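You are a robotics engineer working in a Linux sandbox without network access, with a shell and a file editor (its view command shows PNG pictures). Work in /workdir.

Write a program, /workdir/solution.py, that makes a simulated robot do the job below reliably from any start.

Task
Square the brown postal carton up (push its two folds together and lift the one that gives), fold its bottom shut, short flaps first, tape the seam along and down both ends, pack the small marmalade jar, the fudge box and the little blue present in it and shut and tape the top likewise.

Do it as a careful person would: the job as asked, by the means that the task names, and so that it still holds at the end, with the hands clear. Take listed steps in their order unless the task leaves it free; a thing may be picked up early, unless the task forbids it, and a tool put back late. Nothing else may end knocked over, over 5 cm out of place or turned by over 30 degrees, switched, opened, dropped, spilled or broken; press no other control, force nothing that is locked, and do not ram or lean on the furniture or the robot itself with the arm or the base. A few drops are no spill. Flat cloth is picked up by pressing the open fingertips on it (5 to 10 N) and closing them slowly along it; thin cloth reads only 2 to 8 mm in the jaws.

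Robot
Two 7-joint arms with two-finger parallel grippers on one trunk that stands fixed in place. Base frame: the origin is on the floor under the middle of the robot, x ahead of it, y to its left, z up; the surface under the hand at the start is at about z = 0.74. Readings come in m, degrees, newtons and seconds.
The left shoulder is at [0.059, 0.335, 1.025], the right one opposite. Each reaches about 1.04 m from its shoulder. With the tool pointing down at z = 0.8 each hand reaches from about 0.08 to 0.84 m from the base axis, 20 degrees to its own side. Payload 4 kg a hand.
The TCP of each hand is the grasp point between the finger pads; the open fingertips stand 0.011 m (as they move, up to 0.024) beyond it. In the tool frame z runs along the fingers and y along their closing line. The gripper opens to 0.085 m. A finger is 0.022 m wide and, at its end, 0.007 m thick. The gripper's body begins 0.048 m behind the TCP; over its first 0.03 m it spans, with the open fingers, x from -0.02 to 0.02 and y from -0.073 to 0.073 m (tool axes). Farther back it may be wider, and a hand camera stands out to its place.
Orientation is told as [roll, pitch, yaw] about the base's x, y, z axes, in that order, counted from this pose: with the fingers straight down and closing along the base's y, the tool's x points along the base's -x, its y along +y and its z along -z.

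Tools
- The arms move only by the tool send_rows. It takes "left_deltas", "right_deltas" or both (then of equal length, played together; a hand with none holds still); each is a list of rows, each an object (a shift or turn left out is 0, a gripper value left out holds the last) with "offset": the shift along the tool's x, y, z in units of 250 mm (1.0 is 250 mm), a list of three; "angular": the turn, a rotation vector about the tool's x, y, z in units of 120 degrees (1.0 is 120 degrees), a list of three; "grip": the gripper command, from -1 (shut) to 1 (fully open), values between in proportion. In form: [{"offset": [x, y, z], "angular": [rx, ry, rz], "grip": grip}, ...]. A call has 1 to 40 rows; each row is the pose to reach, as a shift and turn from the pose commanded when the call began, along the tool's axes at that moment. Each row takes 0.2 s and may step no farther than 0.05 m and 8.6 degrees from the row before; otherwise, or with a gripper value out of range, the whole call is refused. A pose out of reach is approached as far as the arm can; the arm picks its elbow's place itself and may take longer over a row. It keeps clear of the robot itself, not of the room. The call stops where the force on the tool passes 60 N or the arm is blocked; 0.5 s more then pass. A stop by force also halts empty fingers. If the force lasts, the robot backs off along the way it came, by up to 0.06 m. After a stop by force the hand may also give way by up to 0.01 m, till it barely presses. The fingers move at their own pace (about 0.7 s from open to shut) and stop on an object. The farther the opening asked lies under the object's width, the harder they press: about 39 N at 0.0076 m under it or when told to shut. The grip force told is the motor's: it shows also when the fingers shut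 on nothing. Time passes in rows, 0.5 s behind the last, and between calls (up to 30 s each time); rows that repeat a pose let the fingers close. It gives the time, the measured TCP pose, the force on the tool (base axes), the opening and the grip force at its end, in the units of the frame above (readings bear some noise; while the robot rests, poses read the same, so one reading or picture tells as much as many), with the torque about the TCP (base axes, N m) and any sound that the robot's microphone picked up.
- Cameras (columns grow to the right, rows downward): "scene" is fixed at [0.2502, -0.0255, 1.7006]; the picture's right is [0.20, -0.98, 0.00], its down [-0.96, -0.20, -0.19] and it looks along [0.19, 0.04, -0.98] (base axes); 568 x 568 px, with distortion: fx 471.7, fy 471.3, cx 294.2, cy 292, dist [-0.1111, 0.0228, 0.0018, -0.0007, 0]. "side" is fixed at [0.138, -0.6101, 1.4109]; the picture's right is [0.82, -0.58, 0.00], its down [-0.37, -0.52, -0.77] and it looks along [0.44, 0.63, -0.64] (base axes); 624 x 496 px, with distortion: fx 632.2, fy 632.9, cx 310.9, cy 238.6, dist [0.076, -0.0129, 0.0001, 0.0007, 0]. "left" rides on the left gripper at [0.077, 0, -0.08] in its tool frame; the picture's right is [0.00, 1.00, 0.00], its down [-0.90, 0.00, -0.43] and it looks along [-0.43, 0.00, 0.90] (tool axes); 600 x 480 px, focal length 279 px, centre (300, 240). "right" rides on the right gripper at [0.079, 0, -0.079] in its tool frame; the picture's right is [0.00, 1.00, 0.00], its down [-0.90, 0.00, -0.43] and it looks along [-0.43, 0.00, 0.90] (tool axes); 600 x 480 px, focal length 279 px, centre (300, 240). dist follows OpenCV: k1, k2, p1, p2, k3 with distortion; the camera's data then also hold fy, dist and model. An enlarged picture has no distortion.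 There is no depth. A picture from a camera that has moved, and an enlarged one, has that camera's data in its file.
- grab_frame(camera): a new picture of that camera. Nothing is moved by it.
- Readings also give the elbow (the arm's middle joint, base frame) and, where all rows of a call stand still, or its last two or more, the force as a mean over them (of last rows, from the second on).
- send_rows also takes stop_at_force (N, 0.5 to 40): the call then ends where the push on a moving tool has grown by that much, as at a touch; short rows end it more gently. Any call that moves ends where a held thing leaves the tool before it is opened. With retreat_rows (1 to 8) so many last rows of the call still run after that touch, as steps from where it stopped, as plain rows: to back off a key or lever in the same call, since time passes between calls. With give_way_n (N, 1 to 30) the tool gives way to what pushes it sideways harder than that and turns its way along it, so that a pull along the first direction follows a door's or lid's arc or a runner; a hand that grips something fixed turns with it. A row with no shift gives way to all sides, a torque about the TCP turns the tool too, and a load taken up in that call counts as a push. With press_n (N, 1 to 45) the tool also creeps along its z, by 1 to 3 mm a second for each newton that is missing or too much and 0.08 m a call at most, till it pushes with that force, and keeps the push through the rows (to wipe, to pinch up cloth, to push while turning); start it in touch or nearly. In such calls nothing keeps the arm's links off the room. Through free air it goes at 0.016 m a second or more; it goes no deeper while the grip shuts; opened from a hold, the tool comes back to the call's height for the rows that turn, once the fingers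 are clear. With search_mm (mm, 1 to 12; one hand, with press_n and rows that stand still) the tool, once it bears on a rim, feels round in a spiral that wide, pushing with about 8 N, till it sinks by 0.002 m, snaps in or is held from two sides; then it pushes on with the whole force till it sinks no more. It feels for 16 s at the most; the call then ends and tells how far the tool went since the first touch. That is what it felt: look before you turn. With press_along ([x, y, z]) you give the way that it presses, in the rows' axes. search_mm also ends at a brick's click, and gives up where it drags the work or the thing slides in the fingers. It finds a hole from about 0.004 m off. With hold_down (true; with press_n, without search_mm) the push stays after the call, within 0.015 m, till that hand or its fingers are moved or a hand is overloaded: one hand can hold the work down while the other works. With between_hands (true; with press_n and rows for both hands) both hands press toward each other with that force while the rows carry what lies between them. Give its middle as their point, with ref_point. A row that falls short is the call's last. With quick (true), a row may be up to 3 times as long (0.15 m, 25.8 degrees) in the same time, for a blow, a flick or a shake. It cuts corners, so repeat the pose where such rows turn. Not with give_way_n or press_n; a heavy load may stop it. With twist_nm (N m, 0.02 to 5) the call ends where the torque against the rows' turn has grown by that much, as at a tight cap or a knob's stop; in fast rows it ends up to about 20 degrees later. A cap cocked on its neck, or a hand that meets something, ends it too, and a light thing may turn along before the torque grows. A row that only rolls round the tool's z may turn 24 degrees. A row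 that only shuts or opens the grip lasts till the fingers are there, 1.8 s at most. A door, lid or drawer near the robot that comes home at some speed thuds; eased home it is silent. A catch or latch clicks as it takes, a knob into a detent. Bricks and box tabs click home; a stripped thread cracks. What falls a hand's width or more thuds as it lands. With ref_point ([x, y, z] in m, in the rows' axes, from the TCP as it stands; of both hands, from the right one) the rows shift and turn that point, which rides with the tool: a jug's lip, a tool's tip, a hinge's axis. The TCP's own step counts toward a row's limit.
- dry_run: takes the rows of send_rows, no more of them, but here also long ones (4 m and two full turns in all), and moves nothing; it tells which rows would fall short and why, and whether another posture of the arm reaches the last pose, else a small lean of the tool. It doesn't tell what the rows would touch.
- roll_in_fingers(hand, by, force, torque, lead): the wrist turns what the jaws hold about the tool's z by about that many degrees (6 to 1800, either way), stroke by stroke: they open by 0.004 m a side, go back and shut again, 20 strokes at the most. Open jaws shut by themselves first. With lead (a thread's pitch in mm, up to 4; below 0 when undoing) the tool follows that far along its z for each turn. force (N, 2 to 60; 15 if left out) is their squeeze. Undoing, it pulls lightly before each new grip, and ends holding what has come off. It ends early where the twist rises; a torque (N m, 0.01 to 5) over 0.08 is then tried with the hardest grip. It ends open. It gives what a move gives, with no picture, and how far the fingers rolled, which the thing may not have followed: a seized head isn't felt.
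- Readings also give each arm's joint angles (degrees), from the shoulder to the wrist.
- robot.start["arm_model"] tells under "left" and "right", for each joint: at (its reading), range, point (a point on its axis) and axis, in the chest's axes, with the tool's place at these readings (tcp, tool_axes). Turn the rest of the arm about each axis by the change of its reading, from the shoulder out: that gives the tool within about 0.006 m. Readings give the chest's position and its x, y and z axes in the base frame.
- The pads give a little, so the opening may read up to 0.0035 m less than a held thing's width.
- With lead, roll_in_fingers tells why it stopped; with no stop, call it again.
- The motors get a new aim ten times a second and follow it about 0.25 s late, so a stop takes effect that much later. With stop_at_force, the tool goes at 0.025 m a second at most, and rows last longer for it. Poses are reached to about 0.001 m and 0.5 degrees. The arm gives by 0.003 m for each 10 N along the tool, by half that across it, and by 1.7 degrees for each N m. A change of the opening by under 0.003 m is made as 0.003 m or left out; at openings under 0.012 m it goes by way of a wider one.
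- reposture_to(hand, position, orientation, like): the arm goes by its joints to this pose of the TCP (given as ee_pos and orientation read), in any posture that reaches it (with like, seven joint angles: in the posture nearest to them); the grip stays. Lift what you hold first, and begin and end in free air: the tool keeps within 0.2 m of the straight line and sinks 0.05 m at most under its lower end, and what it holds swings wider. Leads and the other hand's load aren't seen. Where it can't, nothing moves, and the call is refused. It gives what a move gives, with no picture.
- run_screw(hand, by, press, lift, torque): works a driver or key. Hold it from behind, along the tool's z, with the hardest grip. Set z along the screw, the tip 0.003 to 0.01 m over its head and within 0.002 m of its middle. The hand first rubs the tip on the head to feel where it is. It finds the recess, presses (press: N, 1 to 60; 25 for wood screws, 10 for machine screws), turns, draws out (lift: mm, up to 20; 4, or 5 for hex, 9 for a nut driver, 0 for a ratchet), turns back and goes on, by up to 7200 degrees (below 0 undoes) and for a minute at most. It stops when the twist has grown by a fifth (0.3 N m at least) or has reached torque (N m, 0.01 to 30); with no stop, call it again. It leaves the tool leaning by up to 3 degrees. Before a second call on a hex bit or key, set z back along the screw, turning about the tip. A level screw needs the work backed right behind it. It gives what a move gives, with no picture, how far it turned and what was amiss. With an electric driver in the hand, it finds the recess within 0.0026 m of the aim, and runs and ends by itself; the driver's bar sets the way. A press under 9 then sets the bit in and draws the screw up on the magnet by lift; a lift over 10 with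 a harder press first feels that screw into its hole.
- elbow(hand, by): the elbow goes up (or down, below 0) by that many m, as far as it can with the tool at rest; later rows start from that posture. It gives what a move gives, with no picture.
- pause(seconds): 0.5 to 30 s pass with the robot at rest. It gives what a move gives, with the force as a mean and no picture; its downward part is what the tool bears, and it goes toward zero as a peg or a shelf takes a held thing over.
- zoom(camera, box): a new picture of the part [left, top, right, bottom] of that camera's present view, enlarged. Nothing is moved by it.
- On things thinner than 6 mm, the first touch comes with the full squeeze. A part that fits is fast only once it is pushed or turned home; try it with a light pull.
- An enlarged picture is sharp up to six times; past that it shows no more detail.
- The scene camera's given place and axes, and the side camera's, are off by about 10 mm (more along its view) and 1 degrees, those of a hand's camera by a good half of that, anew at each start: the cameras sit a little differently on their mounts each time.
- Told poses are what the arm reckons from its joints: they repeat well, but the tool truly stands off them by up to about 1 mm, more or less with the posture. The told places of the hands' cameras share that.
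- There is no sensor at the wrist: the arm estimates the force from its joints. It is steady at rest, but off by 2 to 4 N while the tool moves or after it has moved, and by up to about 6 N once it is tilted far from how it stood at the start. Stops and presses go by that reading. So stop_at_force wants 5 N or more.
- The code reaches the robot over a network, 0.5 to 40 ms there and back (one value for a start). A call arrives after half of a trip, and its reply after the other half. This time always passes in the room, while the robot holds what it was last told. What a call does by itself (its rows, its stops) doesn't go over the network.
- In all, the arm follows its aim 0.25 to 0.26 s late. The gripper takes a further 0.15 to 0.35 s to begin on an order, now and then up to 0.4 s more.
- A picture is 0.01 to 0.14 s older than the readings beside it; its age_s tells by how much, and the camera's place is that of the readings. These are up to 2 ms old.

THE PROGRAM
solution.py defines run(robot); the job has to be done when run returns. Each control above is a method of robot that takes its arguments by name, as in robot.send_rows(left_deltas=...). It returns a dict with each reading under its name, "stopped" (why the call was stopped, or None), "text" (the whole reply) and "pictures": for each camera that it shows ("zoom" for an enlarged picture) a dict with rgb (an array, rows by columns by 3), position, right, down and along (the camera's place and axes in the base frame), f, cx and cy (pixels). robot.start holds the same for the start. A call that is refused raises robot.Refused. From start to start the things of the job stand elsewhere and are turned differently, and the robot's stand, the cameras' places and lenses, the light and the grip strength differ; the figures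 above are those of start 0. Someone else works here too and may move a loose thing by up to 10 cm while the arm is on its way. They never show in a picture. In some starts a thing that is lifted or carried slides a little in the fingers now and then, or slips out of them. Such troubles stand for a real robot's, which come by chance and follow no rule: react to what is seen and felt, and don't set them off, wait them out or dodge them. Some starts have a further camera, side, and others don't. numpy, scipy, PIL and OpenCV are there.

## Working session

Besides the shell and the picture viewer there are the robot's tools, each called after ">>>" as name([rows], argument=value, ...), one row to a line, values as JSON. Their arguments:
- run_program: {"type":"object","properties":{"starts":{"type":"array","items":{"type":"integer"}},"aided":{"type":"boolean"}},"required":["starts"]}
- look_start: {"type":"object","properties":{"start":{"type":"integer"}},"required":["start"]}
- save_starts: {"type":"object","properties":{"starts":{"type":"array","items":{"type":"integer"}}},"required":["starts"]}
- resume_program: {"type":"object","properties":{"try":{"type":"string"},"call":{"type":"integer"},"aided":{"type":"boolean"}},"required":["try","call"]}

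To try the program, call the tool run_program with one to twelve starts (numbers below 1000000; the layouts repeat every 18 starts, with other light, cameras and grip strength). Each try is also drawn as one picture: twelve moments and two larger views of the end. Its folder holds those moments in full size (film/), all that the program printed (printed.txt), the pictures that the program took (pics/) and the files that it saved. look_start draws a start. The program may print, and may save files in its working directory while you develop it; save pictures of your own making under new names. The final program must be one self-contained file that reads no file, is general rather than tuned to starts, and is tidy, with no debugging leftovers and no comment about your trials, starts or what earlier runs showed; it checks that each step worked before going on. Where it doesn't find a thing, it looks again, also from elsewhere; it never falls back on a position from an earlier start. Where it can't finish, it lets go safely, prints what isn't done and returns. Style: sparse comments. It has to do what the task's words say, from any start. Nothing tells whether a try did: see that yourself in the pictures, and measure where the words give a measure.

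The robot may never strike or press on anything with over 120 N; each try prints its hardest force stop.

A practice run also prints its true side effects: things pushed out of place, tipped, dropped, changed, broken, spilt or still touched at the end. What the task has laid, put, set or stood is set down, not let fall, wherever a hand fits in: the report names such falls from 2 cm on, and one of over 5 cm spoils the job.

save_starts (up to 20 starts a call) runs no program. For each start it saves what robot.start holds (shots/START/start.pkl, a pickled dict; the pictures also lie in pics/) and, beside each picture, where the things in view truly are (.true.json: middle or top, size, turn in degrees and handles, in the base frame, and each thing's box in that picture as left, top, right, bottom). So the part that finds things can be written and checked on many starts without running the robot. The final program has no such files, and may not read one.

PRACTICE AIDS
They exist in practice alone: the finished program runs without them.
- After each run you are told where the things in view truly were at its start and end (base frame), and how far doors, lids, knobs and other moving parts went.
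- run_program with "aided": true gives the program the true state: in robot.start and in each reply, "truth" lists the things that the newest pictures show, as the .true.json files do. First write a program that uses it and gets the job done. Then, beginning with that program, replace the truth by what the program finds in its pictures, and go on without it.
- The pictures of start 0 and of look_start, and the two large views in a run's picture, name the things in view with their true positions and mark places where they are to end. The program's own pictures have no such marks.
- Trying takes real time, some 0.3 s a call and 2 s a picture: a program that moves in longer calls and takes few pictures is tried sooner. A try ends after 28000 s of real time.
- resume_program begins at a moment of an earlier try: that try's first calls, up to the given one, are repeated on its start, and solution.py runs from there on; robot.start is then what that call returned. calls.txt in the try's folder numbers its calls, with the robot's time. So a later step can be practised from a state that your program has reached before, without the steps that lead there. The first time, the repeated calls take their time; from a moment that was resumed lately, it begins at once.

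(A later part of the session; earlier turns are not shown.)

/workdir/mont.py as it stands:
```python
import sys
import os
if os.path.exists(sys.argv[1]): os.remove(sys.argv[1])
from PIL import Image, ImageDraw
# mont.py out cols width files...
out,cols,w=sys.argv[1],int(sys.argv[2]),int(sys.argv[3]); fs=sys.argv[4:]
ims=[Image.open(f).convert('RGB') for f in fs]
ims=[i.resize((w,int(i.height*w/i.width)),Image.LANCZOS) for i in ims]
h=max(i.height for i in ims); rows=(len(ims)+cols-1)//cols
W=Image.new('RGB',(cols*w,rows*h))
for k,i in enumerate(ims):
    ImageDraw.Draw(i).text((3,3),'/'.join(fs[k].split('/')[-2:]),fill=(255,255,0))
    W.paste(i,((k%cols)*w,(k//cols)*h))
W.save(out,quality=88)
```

```bash
cd /workdir && sed -n 980,1424p solution.py
```

```text
        return shifted(self.carton, Z * (UPRIGHT if self.shape["lower"] else BOTTOM_UP))

    def bring_to(self, goal):
        for _ in range(3):
            if near(self.carton, goal, 0.012, 5):
                return self.middle()
            self.carry(goal, 0, max(self.middle()[2, 3] - self.table, 0.075), 0)
            self.locate()
        raise Trouble("the carton could not be brought to its place")

    # Flaps

    def fold_short(self, angle, seconds):
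        bot, F = self.bot, self.bring_to(self.work)

        def fingers(a, off=0.0):
            r, out = np.interp(a, [20, 70], [0.055, 0.042]), BOARD / 2 + off
            x = (LENGTH + BOARD) / 2 - r * sin(a) + out * cos(a)
            z = HEIGHT / 2 - BOARD + r * cos(a) + out * sin(a)
            tilts = {"left": turn(X, -np.interp(a, [30, 100], [22, 10])) @ turn(Y, np.interp(a, [30, 100], [0, 5])),
                     "right": turn(X, -6) @ turn(Y, -np.interp(a, [0, 70, 100, 145], [8, 22, 22, 12]))}
            return both(lambda h, s: F @ tip_at((s * x, -0.011, z), tilts[h] @ axes(-Z, X), 0,
                                                s * np.interp(a, [70, 90], [-1, 1])))

        bot.travel(raised(fingers(0, 0.02), 0.03), F[2, 3] + 0.2, grip=0)
        bot.go(fingers(0, 0.02), 0.008)
        bot.go(chain(map(fingers, np.linspace(0, angle, 11))), 0.006)
        bot.pause(seconds)
        bot.go(chain([fingers(120), fingers(90), fingers(60, 0.005), fingers(50, 0.04)]), 0.012)
        bot.go(raised(bot.cmd, 0.05))
        self.locate(short=85)

    def fold_long(self):
        """False if the flaps jam, as they do on the edge of a short flap that has sprung back too far."""
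        bot, F, w = self.bot, self.bring_to(self.work), 0.07

        def fingers(a, off=0.0):
            r, out = np.interp(a, [40, 70], [0.06, 0.04]), BOARD / 2 + off
            y = (WIDTH + BOARD) / 2 - r * sin(a) + out * cos(a)
            z = HEIGHT / 2 + r * cos(a) + out * sin(a)
            return both(lambda h, s: F @ tip_at((0, s * y, z), inward(h, 40, -1), w, np.interp(a, [45, 55], [1, -1])))

        bot.travel(fingers(0, 0.025), grip=w)
        if bot.move(chain(map(fingers, (0, 15, 30, 45))), 0.005, stop_at_force=28):
            bot.go(fingers(0, 0.025), 0.01)
            self.locate()
            return False
        bot.go(chain(map(fingers, (55, 65, 75, 90, 96))), 0.006)
        bot.pause(6)
        bot.go(chain([fingers(70), fingers(45), fingers(25, 0.01)]), 0.012)
        self.locate(long=52)
        return True

    def fold(self):
        for angle, seconds in ((145, 15), (148, 30), (151, 30)):
            self.fold_short(angle, seconds)
            if self.fold_long():
                return
        raise Trouble("the long flaps jam on the short ones")

    def hold_shut(self, F):
        def fingers(z, w):
            return {"left": F @ tip_at((-0.045, 0, UPRIGHT + z), turn(Z, 60) @ inward("left", 25, -1), w, -1)}

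        self.bot.travel(fingers(0.085, 0.07), grip=0.07)
        self.bot.go(fingers(0.025, 0.07), 0.008)
        self.bot.go(fingers(0.012, 0.045), 0.003, grip=0.045)
        self.bot.go(fingers(-0.005, 0.045), 0.004)

    # Taping

    def gun_tipped(self, F, pitch):
        return F @ about(vec(ROLLER, 0, -0.029), Y, pitch) @ self.gun_grip

    def gun_raised(self, G, t):
        """The hand with the gun tipped up about its nose, which stays on the table lest the gun swing in the fingers."""
        return self.gun_tipped(blend(G, flat(0.46, -0.56, self.table + 0.03, -30), t), 45 * t)

    def gun_swing(self):
        """The hand's way on from there, until the gun hangs upright beside the carton's top."""
        keys = ((-0.56, -30, 45), (-0.56, -60, 50), (-0.56, -90, 60), (-0.54, -110, 75), (-0.52, -120, 90))
        ready = flat(0.42, self.work[1, 3] - 0.21, self.middle()[2, 3] + UPRIGHT + 0.045, -30) @ pose(R=GUN_UPRIGHT)
        low = [self.gun_tipped(flat(0.46, y, self.table + 0.06, yaw), pitch) for y, yaw, pitch in keys]
        return low + [ready @ self.gun_grip]

    def fallen_gun(self):
        bot, middle = self.bot, self.places["gun"][:3, 3]
        for elsewhere in ((0.55, -0.4), (0.45, -0.6), (0.45, -0.2), (0.5, -0.5), (0.5, -0.5)):
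            views, at = [], np.clip(middle[:2], (0.45, -0.65), (0.62, -0.2))
            for shift, yaw in (((-0.03, 0), 0), ((0.08, -0.12), 20), ((0.04, 0.08), -20)):
                bot.fly({"right": bot.arms["right"].within_reach(overhead(flat(*at + shift, self.table, yaw), 0.42, 15))})
                views += self.look(["right"])
            G, score = search_gun(views, vec(*at, self.table), 0.3)
            seen = apply(G, GUN_MIDDLE)
            if score > 0.42 and np.linalg.norm((seen - middle)[:2]) < 0.12:
                return G
            middle = seen if score > FOUND else vec(*elsewhere, 0)
        raise Trouble("the fallen tape gun was not found")

    def drag_gun(self, way):
        """Takes the handle as it lies, leaning if it is far off, and leads the gun through these frames on the table."""
        bot, arm, G = self.bot, self.bot.arms["right"], way[0]
        along, point = G[:3, 0], np.maximum(apply(G, GUN_MIDDLE - 0.06 * X), (0, -1, self.table + 0.032))
        way = [shifted(T, Z * (self.table + 0.002 - apply(T, GUN_HULL)[:, 2].min())) for T in way]

        def plan(s, pitch, roll):
            R = axes(along * along[2] - Z, s * along) @ turn(X, roll) @ turn(Y, pitch)
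            path = [T @ inv(G) @ pose(point, R) for T in way]
            q, miss = arm.follow(arm.posture(path[0], -20), path)
            beyond = max(gap(T, arm.within_reach(T))[0] for T in (path[0] @ pose(-0.09 * Z), *path))
            return min(arm.margin(q), 25) - 2000 * (miss + beyond) - pitch / 2 - 2 * abs(roll), path

        path = max((plan(*k) for k in corners((1, -1), (0, 20, 35), (0, -20, 20))), key=lambda result: result[0])[1]
        bot.fly({"right": path[0] @ pose(-0.09 * Z)}, self.table + 0.3)
        if not bot.move({"right": path[0]}, 0.005, stop_at_force=12):
            bot.grip(["right"], 0)
            if bot.opening("right") > 0.015:
                with suppress(OutOfReach):
                    bot.move({"right": path}, 0.005, deg=3, stop_at_force=25)
                self.places["gun"] = bot.cmd["right"] @ inv(path[0]) @ G @ GUN_SEEN
            bot.grip(["right"], 0.052)
        with suppress(OutOfReach):
            T = bot.cmd["right"] @ pose(-0.07 * Z)
            bot.go({"right": [T, pose(T[:3, 3] + 0.1 * Z, axes(-Z, T[:3, 0]))]}, 0.008)

    def recover_gun(self):
        """Draws a fallen gun to a free spot, and there turns and rolls it, a little at a time, until it lies hub up."""
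        spot = vec(np.clip((self.gun_home @ GUN_SEEN)[0, 3] + 0.05, 0.44, 0.53), -0.58, 0)
        self.stand_by()
        for _ in range(12):
            G = self.fallen_gun()
            middle, up = apply(G, GUN_MIDDLE), G[2, 2]
            shift = (spot - middle) * (1, 1, 0)
            if up > 0.85 and abs(yaw_of(G)) < 50 and np.all(abs(shift) < (0.15, 0.09, 1)):
                self.places["gun"] = flat(*middle[:2], self.table, yaw_of(G))
                self.gun_fallen = False
                return
            # It is rolled about this frame's x, which is first turned to where the wrist has room.
            roll = axes(Z, np.cross(Z, G[:3, 1] if up < -0.6 else -G[:3, 2]))
            yaw, t = wrap(-yaw_of(G) if up > 0.85 else -45 - yaw_of(roll)), np.linspace(0, 1, 12)
            if np.linalg.norm(shift) > 0.07:
                pitch = np.degrees(np.arcsin(G[2, 0])) * (G[2, 0] < -0.3)
                self.drag_gun([pose(shift * (k * k, k * (2 - k), 0)) @ about(middle, np.cross(Z, G[:3, 0]), k * pitch) @ G
                               for k in t])
            elif abs(yaw) > 30:
                self.drag_gun([about(middle, Z, k * np.clip(yaw, -100, 100)) @ G for k in t])
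            else:
                self.drag_gun([about(middle, roll[:, 0], k * (75 if up < -0.6 else 45)) @ G for k in t])
        raise Trouble("the fallen tape gun could not be laid straight")

    def find_gun(self):
        if self.gun_fallen:
            self.recover_gun()
        return self.close_look("right", "gun", inv(GUN_SEEN) @ GUN_GRIP, self.table + 0.3) @ inv(GUN_SEEN)

    def lift_gun(self):
        bot, self.gun_grip = self.bot, GUN_GRIP
        ring = circle(0.036, 36)
        for _ in range(6):
            G = self.find_gun()
            if not self.grasp("right", "gun", G @ GUN_GRIP, 0.022, 0.06):
                continue
            if self.gun_home is None:
                self.gun_home = G
            held = bot.measured("right") @ inv(GUN_GRIP)
            p, _ = fit_outline(self.look(["right"]), "groove", lambda p: apply(held @ nudge(p), [ring]),
                               np.r_[HUB, 0, 0, 0], vec(0.004, 0.004, 0.004, 2, 2, 0.01), (60, 30, 12, 5, 3))
            self.hub = apply(nudge(p), ring)
            try:
                return bot.go({"right": [self.gun_raised(G, t) for t in np.linspace(0, 1, 10)]}, 0.012, deg=3)
            except Slipped:
                self.after_slip("right", "gun")
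        raise Trouble("the tape gun could not be lifted")

    def check_gun(self):
        """Sees by the roll's hub how the gun has slid or swung between the fingers. False if it has gone too far."""
        hand, before = self.bot.measured("right"), inv(self.gun_grip)
        p, share = fit_outline(self.look(["right"]), "groove", lambda p: apply(hand @ nudge(p) @ before, [self.hub]),
                               np.zeros(6), vec(0.01, 0.003, 0.01, 2, 8, 3), (80, 40, 15, 5, 3))
        if share > 0.7:
            self.gun_grip = inv(nudge(p * (1, 0, 1, 0, 1, 0)) @ before)
        return share > 0.5

    def feel_gun(self):
        """Touches the table with the hanging gun's roller, to learn how far the handle has slid."""
        bot, (hanging, ready) = self.bot, self.gun_swing()[-2:]
        high = [shifted(T, Z * (ready[2, 3] + 0.08 - T[2, 3])) for T in (bot.cmd["right"], ready)]
        bot.go({"right": high + [shifted(hanging, 0.11 * Z)]}, 0.02, deg=4)
        bot.move({"right": shifted(hanging, -0.035 * Z)}, 0.005, stop_at_force=6)
        slide = apply(bot.measured("right") @ inv(self.gun_grip), ROLLER * X)[2] - self.table
        self.gun_grip = pose(-slide * X) @ self.gun_grip

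    def withdraw_gun(self):
        way, at = self.gun_swing()[::-1], self.bot.cmd["right"]
        self.bot.go({"right": way[np.argmin([gap(at, T) @ vec(1, 0.005) for T in way]):]}, 0.02, deg=4)

    def put_gun_back(self):
        """A gun that has fallen out of reach is left lying, and gun_home stays set."""
        bot = self.bot
        for _ in range(5):
            try:
                if "right" not in bot.holding:
                    if near(self.find_gun() @ GUN_SEEN, self.gun_home @ GUN_SEEN, 0.02, 10):
                        self.gun_home = None
                        return
                    self.lift_gun()
                self.check_gun()
                bot.go({"right": [self.gun_raised(self.gun_home, t) for t in np.linspace(1, 0, 10)]}, 0.01, deg=3)
                self.release("right", 0.06)
                self.places["gun"] = self.gun_home @ GUN_SEEN
                self.rise("right", 0.12)
            except Slipped:
                self.after_slip("right", "gun")
            except Trouble:
                if "right" in bot.holding:
                    raise
                return self.rise("right", 0.1)

    def lay_tape(self, F):
        """One strip: up the far wall, along the seam and down the near wall, where it is cut. False if not begun."""
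        bot, r, top = self.bot, ROLLER, shifted(F, UPRIGHT * Z)

        def gun(x, z, lean):
            return top @ pose((x, 0, z), turn(Y, -lean) @ GUN_UPRIGHT) @ self.gun_grip

        def roll(*keys, step=0.004):
            bot.go({"right": [gun(*key) for key in keys]}, step, deg=2 + 100 * step)
            give = (inv(top) @ bot.measured("right") @ inv(self.gun_grip))[:3, 3] - (keys[-1][0], 0, keys[-1][1])
            return give

        def meet_wall(s, z, lean, enough):
            for x in s * (WALL + r - np.arange(0.011, 0.018, 0.002)):
                if s * roll((x, z, lean))[0] > enough:
                    break
            return x

        def rest(x, y, z):
            return top @ tip_at((x, y, z), inward("left", 35, -1), 0.03, -1)

        def push(off):
            return top @ tip_at((-WALL - off, 0, -0.05), turn(X, -12) @ turn(Y, -12) @ axes(-Z, -X), OPEN, -1)

        roll((WALL + 0.01, 0.05, -10), (WALL + r + 0.015, 0.02, -16), step=0.025)
        if not self.check_gun():
            return False
        roll((WALL + r + 0.01, -TAB - 0.001, -16), step=0.012)
        if not self.check_gun():
            return False
        x = meet_wall(1, -TAB, -16, 0.007)
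        roll((x, -0.012, -16))
        roll((x + 0.002, 0, -15), (WALL + 0.004, r + 0.001, -14), (RIM, r + 0.003, -10))
        for z in r - np.arange(0.001, 0.012, 0.002):
            give = roll((RIM - 0.008, z, -6))[2]
            if give > 0.003:
                break
        r += z + give - ROLLER - 0.001
        roll((0.02, r - 0.0025, 5), step=0.006)
        bot.go({"left": shifted(bot.cmd["left"], 0.03 * Z)}, 0.01)
        ahead = (inv(top) @ self.work)[0, 3]
        if ahead > 0.008:
            # The left hand slides the carton away from the robot, to give the gun room at the near wall.
            bot.travel({"left": shifted(push(0.03), 0.1 * Z)}, grip=OPEN)
            bot.go({"left": [push(0.02), push(0.005)]}, 0.012)
            bot.go({"left": push(0)}, 0.003)
            top, self.carton = top @ pose(ahead * X), self.carton @ pose(ahead * X)
            bot.go({"left": push(-0.002), "right": gun(0.02 - ahead / 3, r - 0.0025, 5)}, 0.004)
            bot.go({"left": [push(0.02), shifted(push(0.03), 0.1 * Z)]}, 0.015)
        bot.travel({"left": rest(-0.05, 0.09, 0.03)}, grip=0.03)
        bot.go({"left": [rest(0.04, 0.09, 0.02), rest(0.04, 0.06, 0.01)]})
        bot.go({"left": rest(0.04, 0.06, -0.01)}, 0.004)
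        roll((-0.075, r - 0.004, 18), step=0.006)
        self.check_gun()
        r = ROLLER
        roll((-RIM + 0.005, r - 0.007, 40))
        roll((-RIM - 0.01, r - 0.005, 46), (-WALL - 0.016, 0.002, 51), (-WALL - r - 0.012, -0.003, 54),
             (-WALL - r - 0.01, -0.014, 55))
        x = meet_wall(-1, -0.014, 56, 0.0053)
        roll((x, -TAB + 0.002, 56))
        for back, up, lean in ((0.007, 0.002, 38), (0.005, 0.004, 32), (0.004, 0.01, 30),
                               (0.002, 0.016, 26), (0, 0.024, 22)):
            roll((x - back, up - TAB, lean + 10), (x - back, up - TAB, lean))
            if self.tape_cut():
                break
            self.check_gun()
        roll((-WALL - 0.04, -0.05, 34), (-WALL - 0.035, 0.04, 20), (-0.05, 0.06, 5), step=0.02)
        return True

    def tape_cut(self):
        """The tape is heard to rip as it comes off the roll, and to snap on the blade."""
        return self.bot.heard.rfind("snap") >= self.bot.heard.rfind("rip")

    def taped(self):
        """Whether tape, of a deeper brown than the card, is seen along the seam and down both end walls."""
        bot, top, views = self.bot, shifted(self.middle(), UPRIGHT * Z), []
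        for at, R in (((0.16, 0.03, 0.105), turn(X, -25) @ axes(-Z, X)),
                      ((-0.16, 0.02, 0.05), turn(X, -10) @ turn(Y, -20) @ axes(-Z, -X))):
            bot.travel({"left": bot.arms["left"].within_reach(top @ pose(at, R))}, top[2, 3] + 0.11)
            views += self.look(["left"])
        bot.go({"left": shifted(bot.cmd["left"], 0.05 * Z)})
        shares = []
        for s, view in zip((1, -1), views):
            for P in (corners([s * WALL], [0], np.linspace(-0.045, -0.012, 8)),
                      corners(s * np.linspace(0, 0.095, 12), [0], [0])):
                tape, card = (sample(view.maps["tint"], view.project(apply(top, [P + y * Y, P - y * Y])))
                              for y in (0.01, 0.045))
                shares.append(np.mean(tape > 1.2 * np.median(card)))
        return min(shares) > 0.85

    def tape(self):
        bot = self.bot
        for _ in range(4):
            F = self.bring_to(self.clear_of_leaflet(GUN_BEHIND + Z * (self.middle()[2, 3] + UPRIGHT - self.table)))
            self.hold_shut(F)
            self.lift_gun()
            try:
                bot.go({"right": self.gun_swing()}, 0.02, deg=4)
                bot.reposture("right", bot.cmd["right"], -50)
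                if not (self.check_gun() and self.lay_tape(F) and self.check_gun()):
                    self.feel_gun()
                self.withdraw_gun()
            except Slipped:
                self.after_slip("right", "gun")
            self.rise("left", 0.08)
            self.put_gun_back()
            self.locate(shear=0, long=88, short=90)
            done = self.shape["long"] > 70 and self.tape_cut() and self.taped()
            self.locate()
            if done:
                return
        raise Trouble("no whole strip of tape could be laid and cut")

    # Packing

    def put_in(self, name):
        """False if the thing could not be gripped."""
        bot, high = self.bot, self.table + 0.26
        width, force, place, grasp = THINGS[name]
        T = self.close_look("left", name, grasp, high) @ pose(0.003 * Z) @ grasp
        if not self.grasp("left", name, T, width, width + 0.02, force):
            return False
        goal = self.carton @ place @ grasp
        way = [self.carton @ pose((place[0, 3], 0, z)) @ grasp for z in (0.225, 0.15)] + [shifted(goal, 0.07 * Z)]
        self.rise("left", 0.08)
        bot.travel({"left": way[0]}, high)
        bot.go({"left": way}, 0.012, deg=5)
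        bot.move({"left": shifted(goal, -0.003 * Z)}, 0.004, stop_at_force=8)
        self.release("left", width + 0.009)
        bot.go({"left": way[-1]}, 0.008)
        bot.go({"left": way[::-1]}, 0.02, deg=5)
        return True

    def pack(self, name):
        self.bring_to(self.work)
        for _ in range(8):
            try:
                if not self.put_in(name):
                    continue
            except Slipped:
                self.after_slip("left", name)
            except NotFound:
                if name != "jar":
                    raise
                name = self.jar = "toppled jar"
                self.places[name] = self.places["jar"]
            leeway = 0.009 if name == self.jar else 0.022, 0.02
            if self.settle(name, THINGS[name][2][:3, 3] * (1, 1, 0), leeway) is not None:
                return self.locate()
        raise Trouble(f"the {name} could not be carried to the carton")

    def settle(self, name, goal, leeway):
        """Looks for the thing in the carton and shifts it to this point of the floor. Returns where it is seen last."""
        bot = self.bot
        width, force, _, grasp = THINGS[name]

        def hand(p, lift=0.0):
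            p = p + grasp[:3, 3] - 0.015 * Z
            return F @ pose(p + lift * Z, axes((p[0] - np.clip(p[0], -0.036, 0), p[1], -0.1), X)) @ pose(-0.015 * Z)

        for tries_left in (3, 2, 1, 0):
            F = shifted(self.carton, 2 * BOARD * Z)
            bot.travel({"left": F @ pose((-0.025, 0, 0.245), axes(-Z, X))}, self.table + 0.24, grip=width + 0.016)
            seen, score = find(self.look(["left"], shade=True), name, F[:3, 3] - 0.003 * Z, 0.09)
            D = inv(F) @ seen
            p, yaw = D[:3, 3] * (1, 1, 0), wrap(yaw_of(D), LOOKS[name][1])
            if score < FOUND or oblong(p, 0.09, 0.06) > 0:
                return None
            if oblong(p - goal, *leeway) < 0 or abs(yaw) > 30 or not tries_left:
                return p
            way_in = [hand(p * X, 0.215), hand(p * X, 0.14), hand(p, 0.07)]
            if not (bot.move({"left": way_in}, 0.015, deg=5, stop_at_force=10)
                    or bot.move({"left": hand(p)}, 0.004, stop_at_force=10)):
                lift = 0.028 * sin(gap(hand(p), hand(goal))[1])
                bot.squeeze("left", width, force)
                bot.move({"left": [hand(p, 0.003), hand(goal, lift + 0.003), hand(goal, lift - 0.002)]},
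                         0.003, stop_at_force=15)
                bot.grip(["left"], width + 0.009)
                p = goal
            bot.go({"left": shifted(bot.cmd["left"], 0.07 * Z)}, 0.008)
            bot.go({"left": [T for T in (hand(p * X, 0.14), hand(p * X, 0.215), hand(p * X, 0.3))
                             if T[2, 3] > bot.cmd["left"][2, 3]][:2]}, 0.02, deg=5)
            self.locate()

    def fold_top(self):
        # The jar is too tall to stay where a short flap swings in.
        jar = self.settle(self.jar, -0.011 * X, (0.007, 0.02))
        if jar is None or abs(jar[0]) > 0.025:
            raise Trouble("the jar could not be moved out of the flaps' way")
        self.locate()
        self.fold()

    def let_go(self):
        """Puts back what is held and takes the hands out of the way."""
        bot = self.bot
        bot.move({h: shifted(T, 0.1 * Z) if h in bot.holding else T @ pose(-0.06 * Z) for h, T in bot.cmd.items()}, 0.01)
        if "right" in bot.holding:
            self.withdraw_gun()
            self.put_gun_back()
        if "left" in bot.holding:
            name, width = bot.holding["left"]
            T = self.places[name] @ THINGS[name][-1]
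            bot.travel({"left": shifted(T, 0.06 * Z)}, self.table + 0.27)
            bot.move({"left": T}, 0.004, stop_at_force=8)
            self.release("left", width + 0.02)
        bot.move({h: shifted(T, Z * max(self.table + 0.26 - T[2, 3], 0)) for h, T in bot.cmd.items()}, 0.015)
        self.stand_by()


def run(robot):
    job = Job(robot)
    steps = [("find the things", job.survey), ("square the carton", job.square),
             ("turn it bottom up", job.turn_bottom_up), ("fold the bottom", job.fold), ("tape the bottom", job.tape),
             ("turn it upright", job.turn_upright),
             *((f"pack the {name}", lambda name=name: job.pack(name)) for name in CONTENTS),
             ("fold the top", job.fold_top), ("tape the top", job.tape)]
    for k, (name, step) in enumerate(steps):
        try:
            step()
        except (Trouble, robot.Refused) as trouble:
            print(f"Stopped: {trouble}. Not done: {', '.join(name for name, _ in steps[k:])}.")
            with suppress(Trouble, robot.Refused):
                job.let_go()
            return
    print("The carton is packed, and taped shut at the bottom and the top.")
    if job.gun_home is not None:
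        print("Not done: the tape gun is not back in its place.")
```

```bash
cd /workdir && head -5 runs/076_start114/calls.txt; for d in runs/07[456]_*; do echo "$d $(wc -l < $d/calls.txt) $(ls $d/pics | wc -l) $(cat $d/printed.txt | tr '\n' ' ')"; done
```

```text
1 0.0 s grab_frame
2 0.1 s grab_frame
3 1.9 s send_rows
4 1.9 s grab_frame
5 1.9 s grab_frame
runs/074_start100 304 168 The carton is packed, and taped shut at the bottom and the top. 
runs/074_start101 287 166 The carton is packed, and taped shut at the bottom and the top. 
runs/074_start102 321 174 The carton is packed, and taped shut at the bottom and the top. 
runs/074_start103 305 166 The carton is packed, and taped shut at the bottom and the top. 
runs/074_start104 316 172 The carton is packed, and taped shut at the bottom and the top. 
runs/074_start105 290 166 The carton is packed, and taped shut at the bottom and the top. 
runs/075_start106 318 170 The carton is packed, and taped shut at the bottom and the top. 
runs/075_start107 293 166 The carton is packed, and taped shut at the bottom and the top. 
runs/075_start108 344 190 The carton is packed, and taped shut at the bottom and the top. 
runs/075_start109 295 166 The carton is packed, and taped shut at the bottom and the top. 
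runs/075_start110 321 174 The carton is packed, and taped shut at the bottom and the top. 
runs/075_start111 323 174 The carton is packed, and taped shut at the bottom and the top. 
runs/076_start112 289 166 The carton is packed, and taped shut at the bottom and the top. 
runs/076_start113 323 186 The carton is packed, and taped shut at the bottom and the top. 
runs/076_start114 347 198 The carton is packed, and taped shut at the bottom and the top. 
runs/076_start115 292 166 The carton is packed, and taped shut at the bottom and the top. 
runs/076_start116 295 166 The carton is packed, and taped shut at the bottom and the top. 
runs/076_start117 306 168 The carton is packed, and taped shut at the bottom and the top. 
```

```bash
cd /workdir; for d in runs/07[456]_*; do echo "$d: $(awk '{print $4}' $d/calls.txt | sort | uniq -c | awk '{printf "%s=%s ", $2, $1}')"; done; ls runs/076_start114/pics | head -8
```

```text
runs/074_start100: grab_frame=80 pause=5 reposture_to=10 send_rows=209 
runs/074_start101: grab_frame=79 pause=5 reposture_to=10 send_rows=193 
runs/074_start102: grab_frame=83 pause=5 reposture_to=11 send_rows=222 
runs/074_start103: grab_frame=79 pause=5 reposture_to=11 send_rows=210 
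runs/074_start104: grab_frame=82 pause=5 reposture_to=14 send_rows=215 
runs/074_start105: grab_frame=79 pause=5 reposture_to=11 send_rows=195 
runs/075_start106: grab_frame=81 pause=5 reposture_to=15 send_rows=217 
runs/075_start107: grab_frame=79 pause=5 reposture_to=11 send_rows=198 
runs/075_start108: grab_frame=91 pause=5 reposture_to=11 send_rows=237 
runs/075_start109: grab_frame=79 pause=5 reposture_to=10 send_rows=201 
runs/075_start110: grab_frame=83 pause=5 reposture_to=12 send_rows=221 
runs/075_start111: grab_frame=83 pause=5 reposture_to=12 send_rows=223 
runs/076_start112: grab_frame=79 pause=5 reposture_to=11 send_rows=194 
runs/076_start113: grab_frame=89 pause=5 reposture_to=9 send_rows=220 
runs/076_start114: grab_frame=95 pause=5 reposture_to=11 send_rows=236 
runs/076_start115: grab_frame=79 pause=5 reposture_to=12 send_rows=196 
runs/076_start116: grab_frame=79 pause=5 reposture_to=12 send_rows=199 
runs/076_start117: grab_frame=80 pause=5 reposture_to=12 send_rows=209 
000_left.json
000_left.png
000_right.json
000_right.png
000_scene.json
000_scene.png
000_side.json
000_side.png
```

View /workdir/runs/076_start114/film.png

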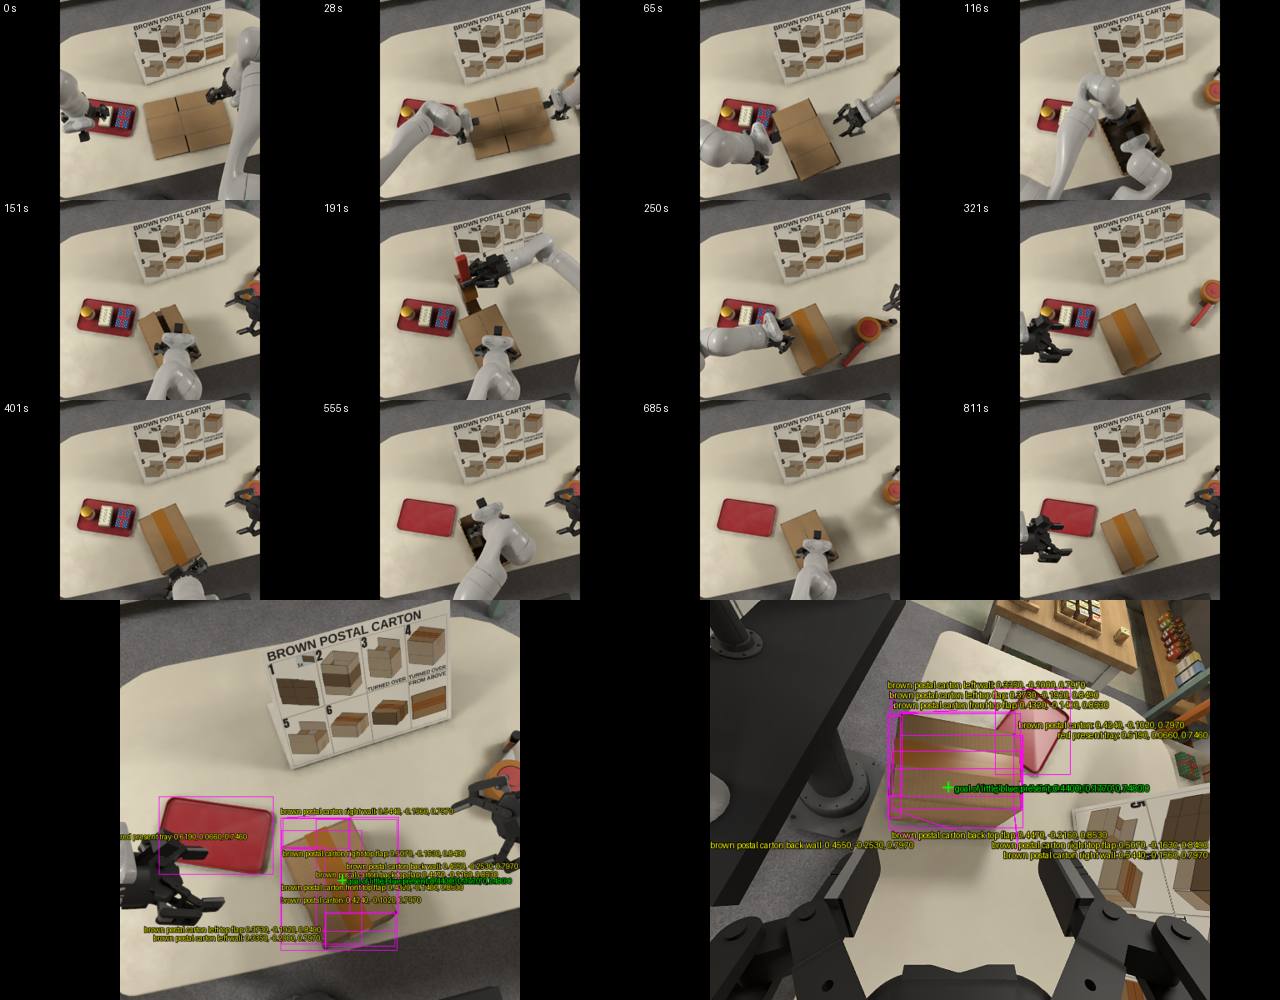

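```bash
cd /workdir && for d in runs/07[456]_*; do echo "${d#runs/} $(ls $d/pics | grep png | grep -v '^000' | sed 's/.*_//; s/left.png/L/; s/right.png/r/' | tr -d '\n')"; done
```

```text
074_start100 LrLrLrLrLrLrLrLrLrrrrrrrrrrrLrLLLrLrLrLLLLrLLLLrLLLLrLLrLLrLrLrrrrrrrrrrrrLrLLLr
074_start101 LrLrLrLrLrLrLrLrLrrrrrrrrrrrLrLLLrLrLrLLLLrLLLLrLLLLrLLrLLrLrLrrrrrrrrrrrLrLLLr
074_start102 LrLrLrLrLrLrLrLrLrLrrrrrrrrrrrLrLLLrLrLrLLLLrLLLLrLLLLrLLrLLrLrLrLrrrrrrrrrrrLrLLLr
074_start103 LrLrLrLrLrLrLrLrLrrrrrrrrrrrLrLLLrLrLrLLLLrLLLLrLLLLrLLrLLrLrLrrrrrrrrrrrLrLLLr
074_start104 LrLrLrLrLrLrLrLrLrrrrrrrrrrrrLrLLLrLrLrLLLLrLLLLrLLLLrLLrLLrLrLrLrrrrrrrrrrrLrLLLr
074_start105 LrLrLrLrLrLrLrLrLrrrrrrrrrrrLrLLLrLrLrLLLLrLLLLrLLLLrLLrLLrLrLrrrrrrrrrrrLrLLLr
075_start106 LrLrLrLrLrLrLrLrLrLrrrrrrrrrrrLrLLLrLrLrLLLLrLLLLrLLLLrLLrLLrLrLrrrrrrrrrrrLrLLLr
075_start107 LrLrLrLrLrLrLrLrLrrrrrrrrrrrLrLLLrLrLrLLLLrLLLLrLLLLrLLrLLrLrLrrrrrrrrrrrLrLLLr
075_start108 LrLrLrLrLrLrLrLrLrLrLrrrrrrrrrrrrrrrrrLrLLLrLrLrLLLLrLLLLrLLLLrLLrLLrLrLrLrrrrrrrrrrrLrLLLr
075_start109 LrLrLrLrLrLrLrLrLrrrrrrrrrrrLrLLLrLrLrLLLLrLLLLrLLLLrLLrLLrLrLrrrrrrrrrrrLrLLLr
075_start110 LrLrLrLrLrLrLrLrLrLrrrrrrrrrrrLrLLLrLrLrLLLLrLLLLrLLLLrLLrLLrLrLrLrrrrrrrrrrrLrLLLr
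075_start111 LrLrLrLrLrLrLrLrLrLrrrrrrrrrrrLrLLLrLrLrLLLLrLLLLrLLLLrLLrLLrLrLrLrrrrrrrrrrrLrLLLr
076_start112 LrLrLrLrLrLrLrLrLrrrrrrrrrrrLrLLLrLrLrLLLLrLLLLrLLLLrLLrLLrLrLrrrrrrrrrrrLrLLLr
076_start113 LrLrLrLrLrLrLrLrLrrrrrrrrrrrrrrrrrrrrrLrLLLrLrLrLLLLrLLLLrLLLLrLLrLLrLrLrrrrrrrrrrrLrLLLr
076_start114 LrLrLrLrLrLrLrLrLrrrrrrrrrrrrrrrrrrrrrrrrrrrLrLLLrLrLrLLLLrLLLLrLLLLrLLrLLrLrLrrrrrrrrrrrLrLLLr
076_start115 LrLrLrLrLrLrLrLrLrrrrrrrrrrrLrLLLrLrLrLLLLrLLLLrLLLLrLLrLLrLrLrrrrrrrrrrrLrLLLr
076_start116 LrLrLrLrLrLrLrLrLrrrrrrrrrrrLrLLLrLrLrLLLLrLLLLrLLLLrLLrLLrLrLrrrrrrrrrrrLrLLLr
076_start117 LrLrLrLrLrLrLrLrLrrrrrrrrrrrLrLLLrLrLrLLLLrLLLLrLLLLrLLrLLrLrLrrrrrrrrrrrrLrLLLr
```

View /workdir/runs/075_start108/film.png

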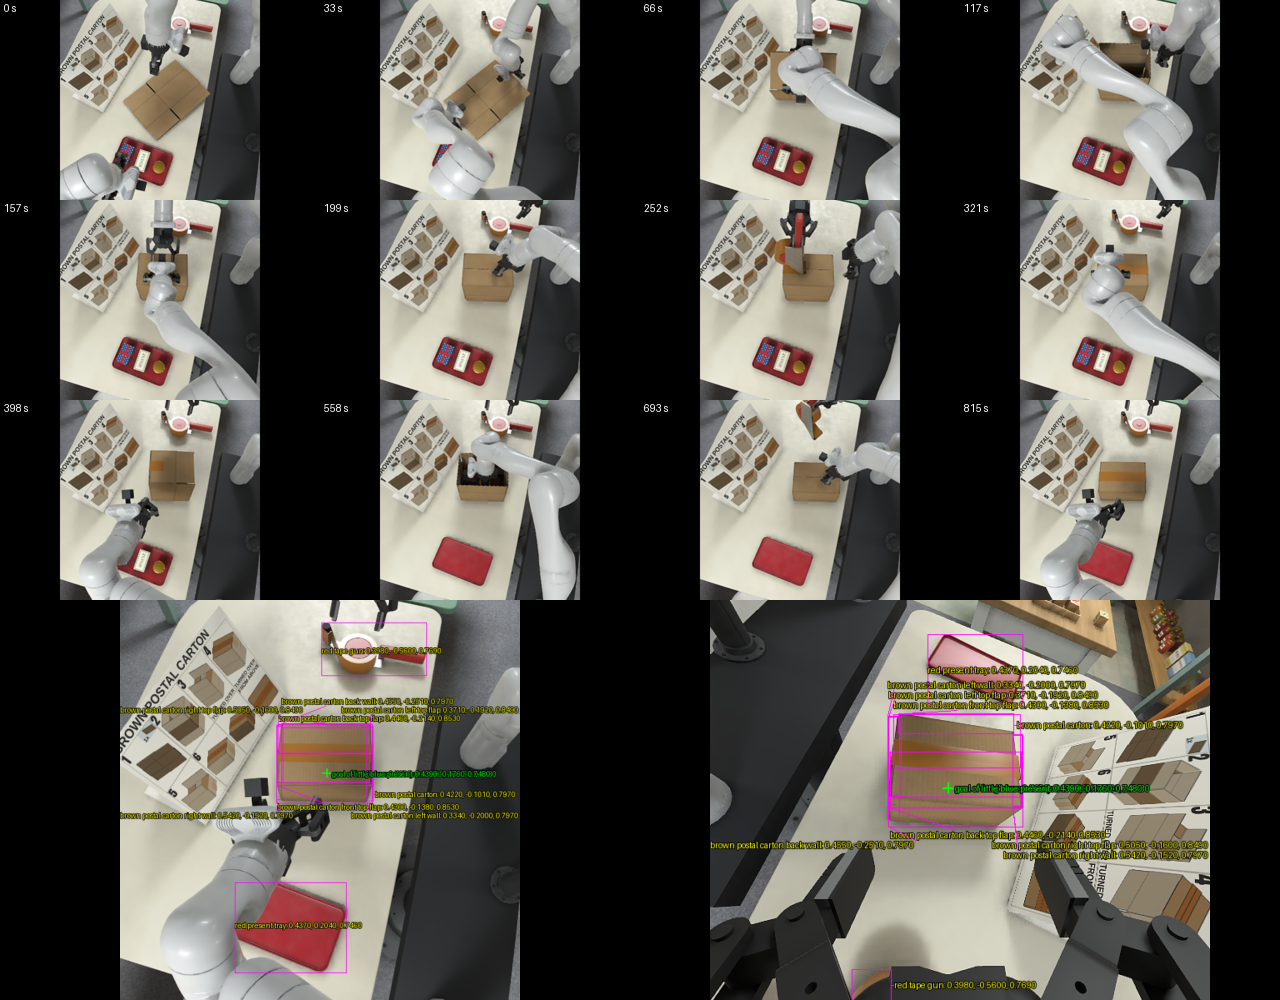

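View /workdir/runs/076_start113/film.png

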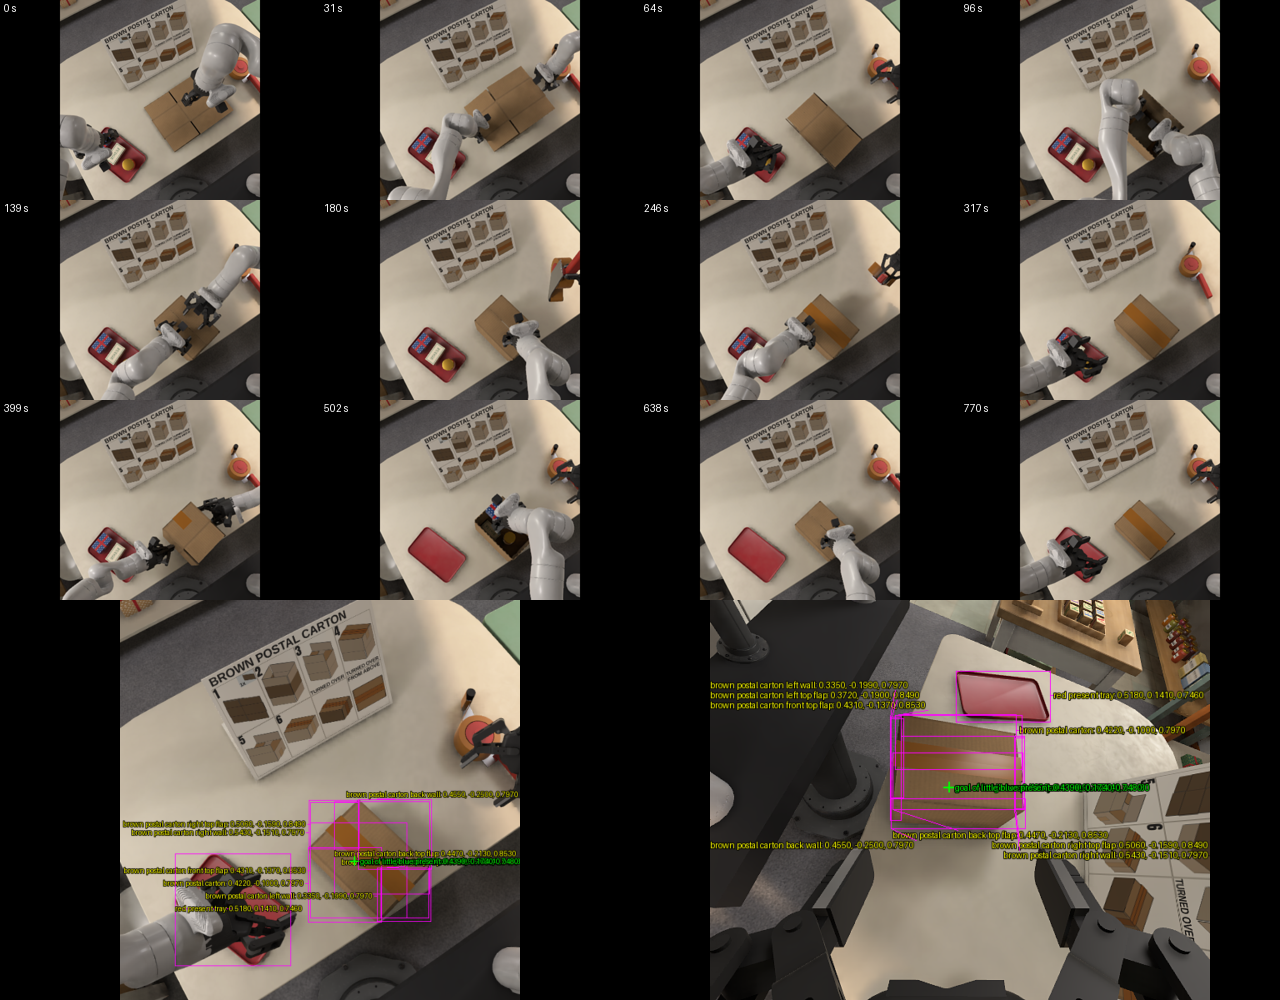

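```bash
cd /workdir && f() { ls runs/$1/pics/*.png | grep -v '/000' | sed -n "$2p"; }; python3 mont.py v/a.jpg 8 160 $(f 075_start108 23,30) $(f 076_start113 26,33) $(f 076_start114 24,31) $(f 074_start100 64,71) $(f 074_start104 19,26) $(f 076_start117 64,71)
```

```text
(no output)
```

View /workdir/v/a.jpg

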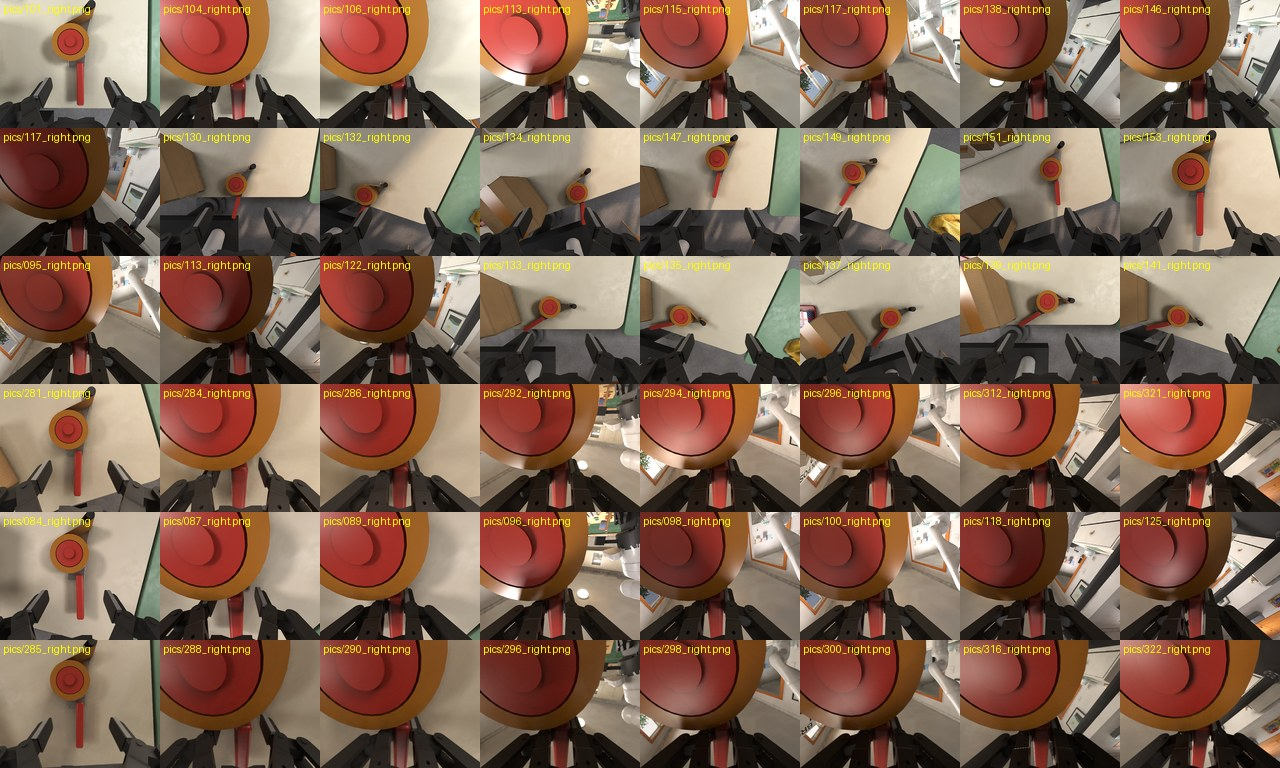

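```bash
cd /workdir && f() { ls runs/$1/pics/*.png | grep -v '/000' | sed -n "$2p"; }; python3 mont.py v/a.jpg 8 160 $(f 075_start108 31,38) $(f 074_start100 71,74) $(f 074_start104 26,29) $(f 076_start117 71,74)
```

```text
(no output)
```

View /workdir/v/a.jpg

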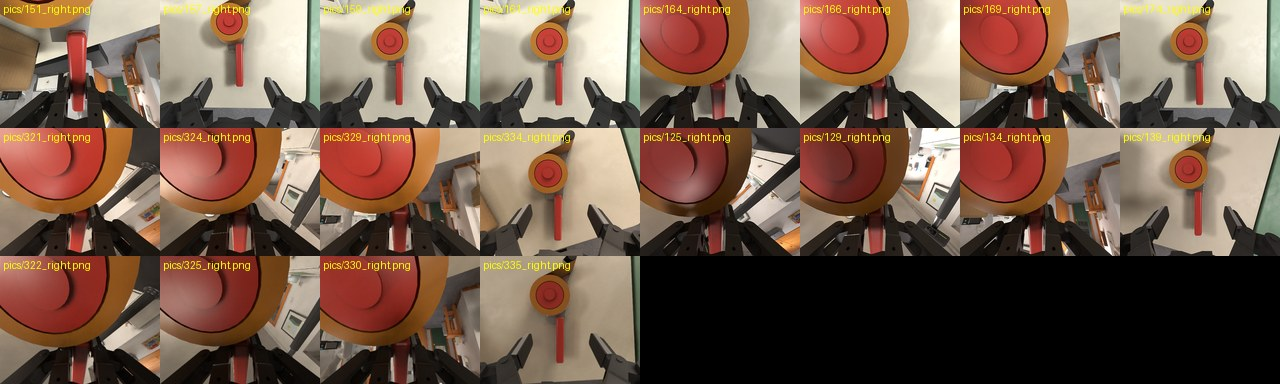

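```bash
cd /workdir
cat > seq.sh <<'E'
for d in runs/$1_*; do echo "${d#runs/} $(ls $d/pics | grep png | grep -v '^000' | sed 's/.*_//; s/left.png/L/; s/right.png/r/' | tr -d '\n' | sed 's/Lr/B/g' | python3 -c "
import sys,itertools
print(' '.join(k+str(len(list(g))) for k,g in itertools.groupby(sys.stdin.read())))")"; done
E
```

```text
(no output)
```

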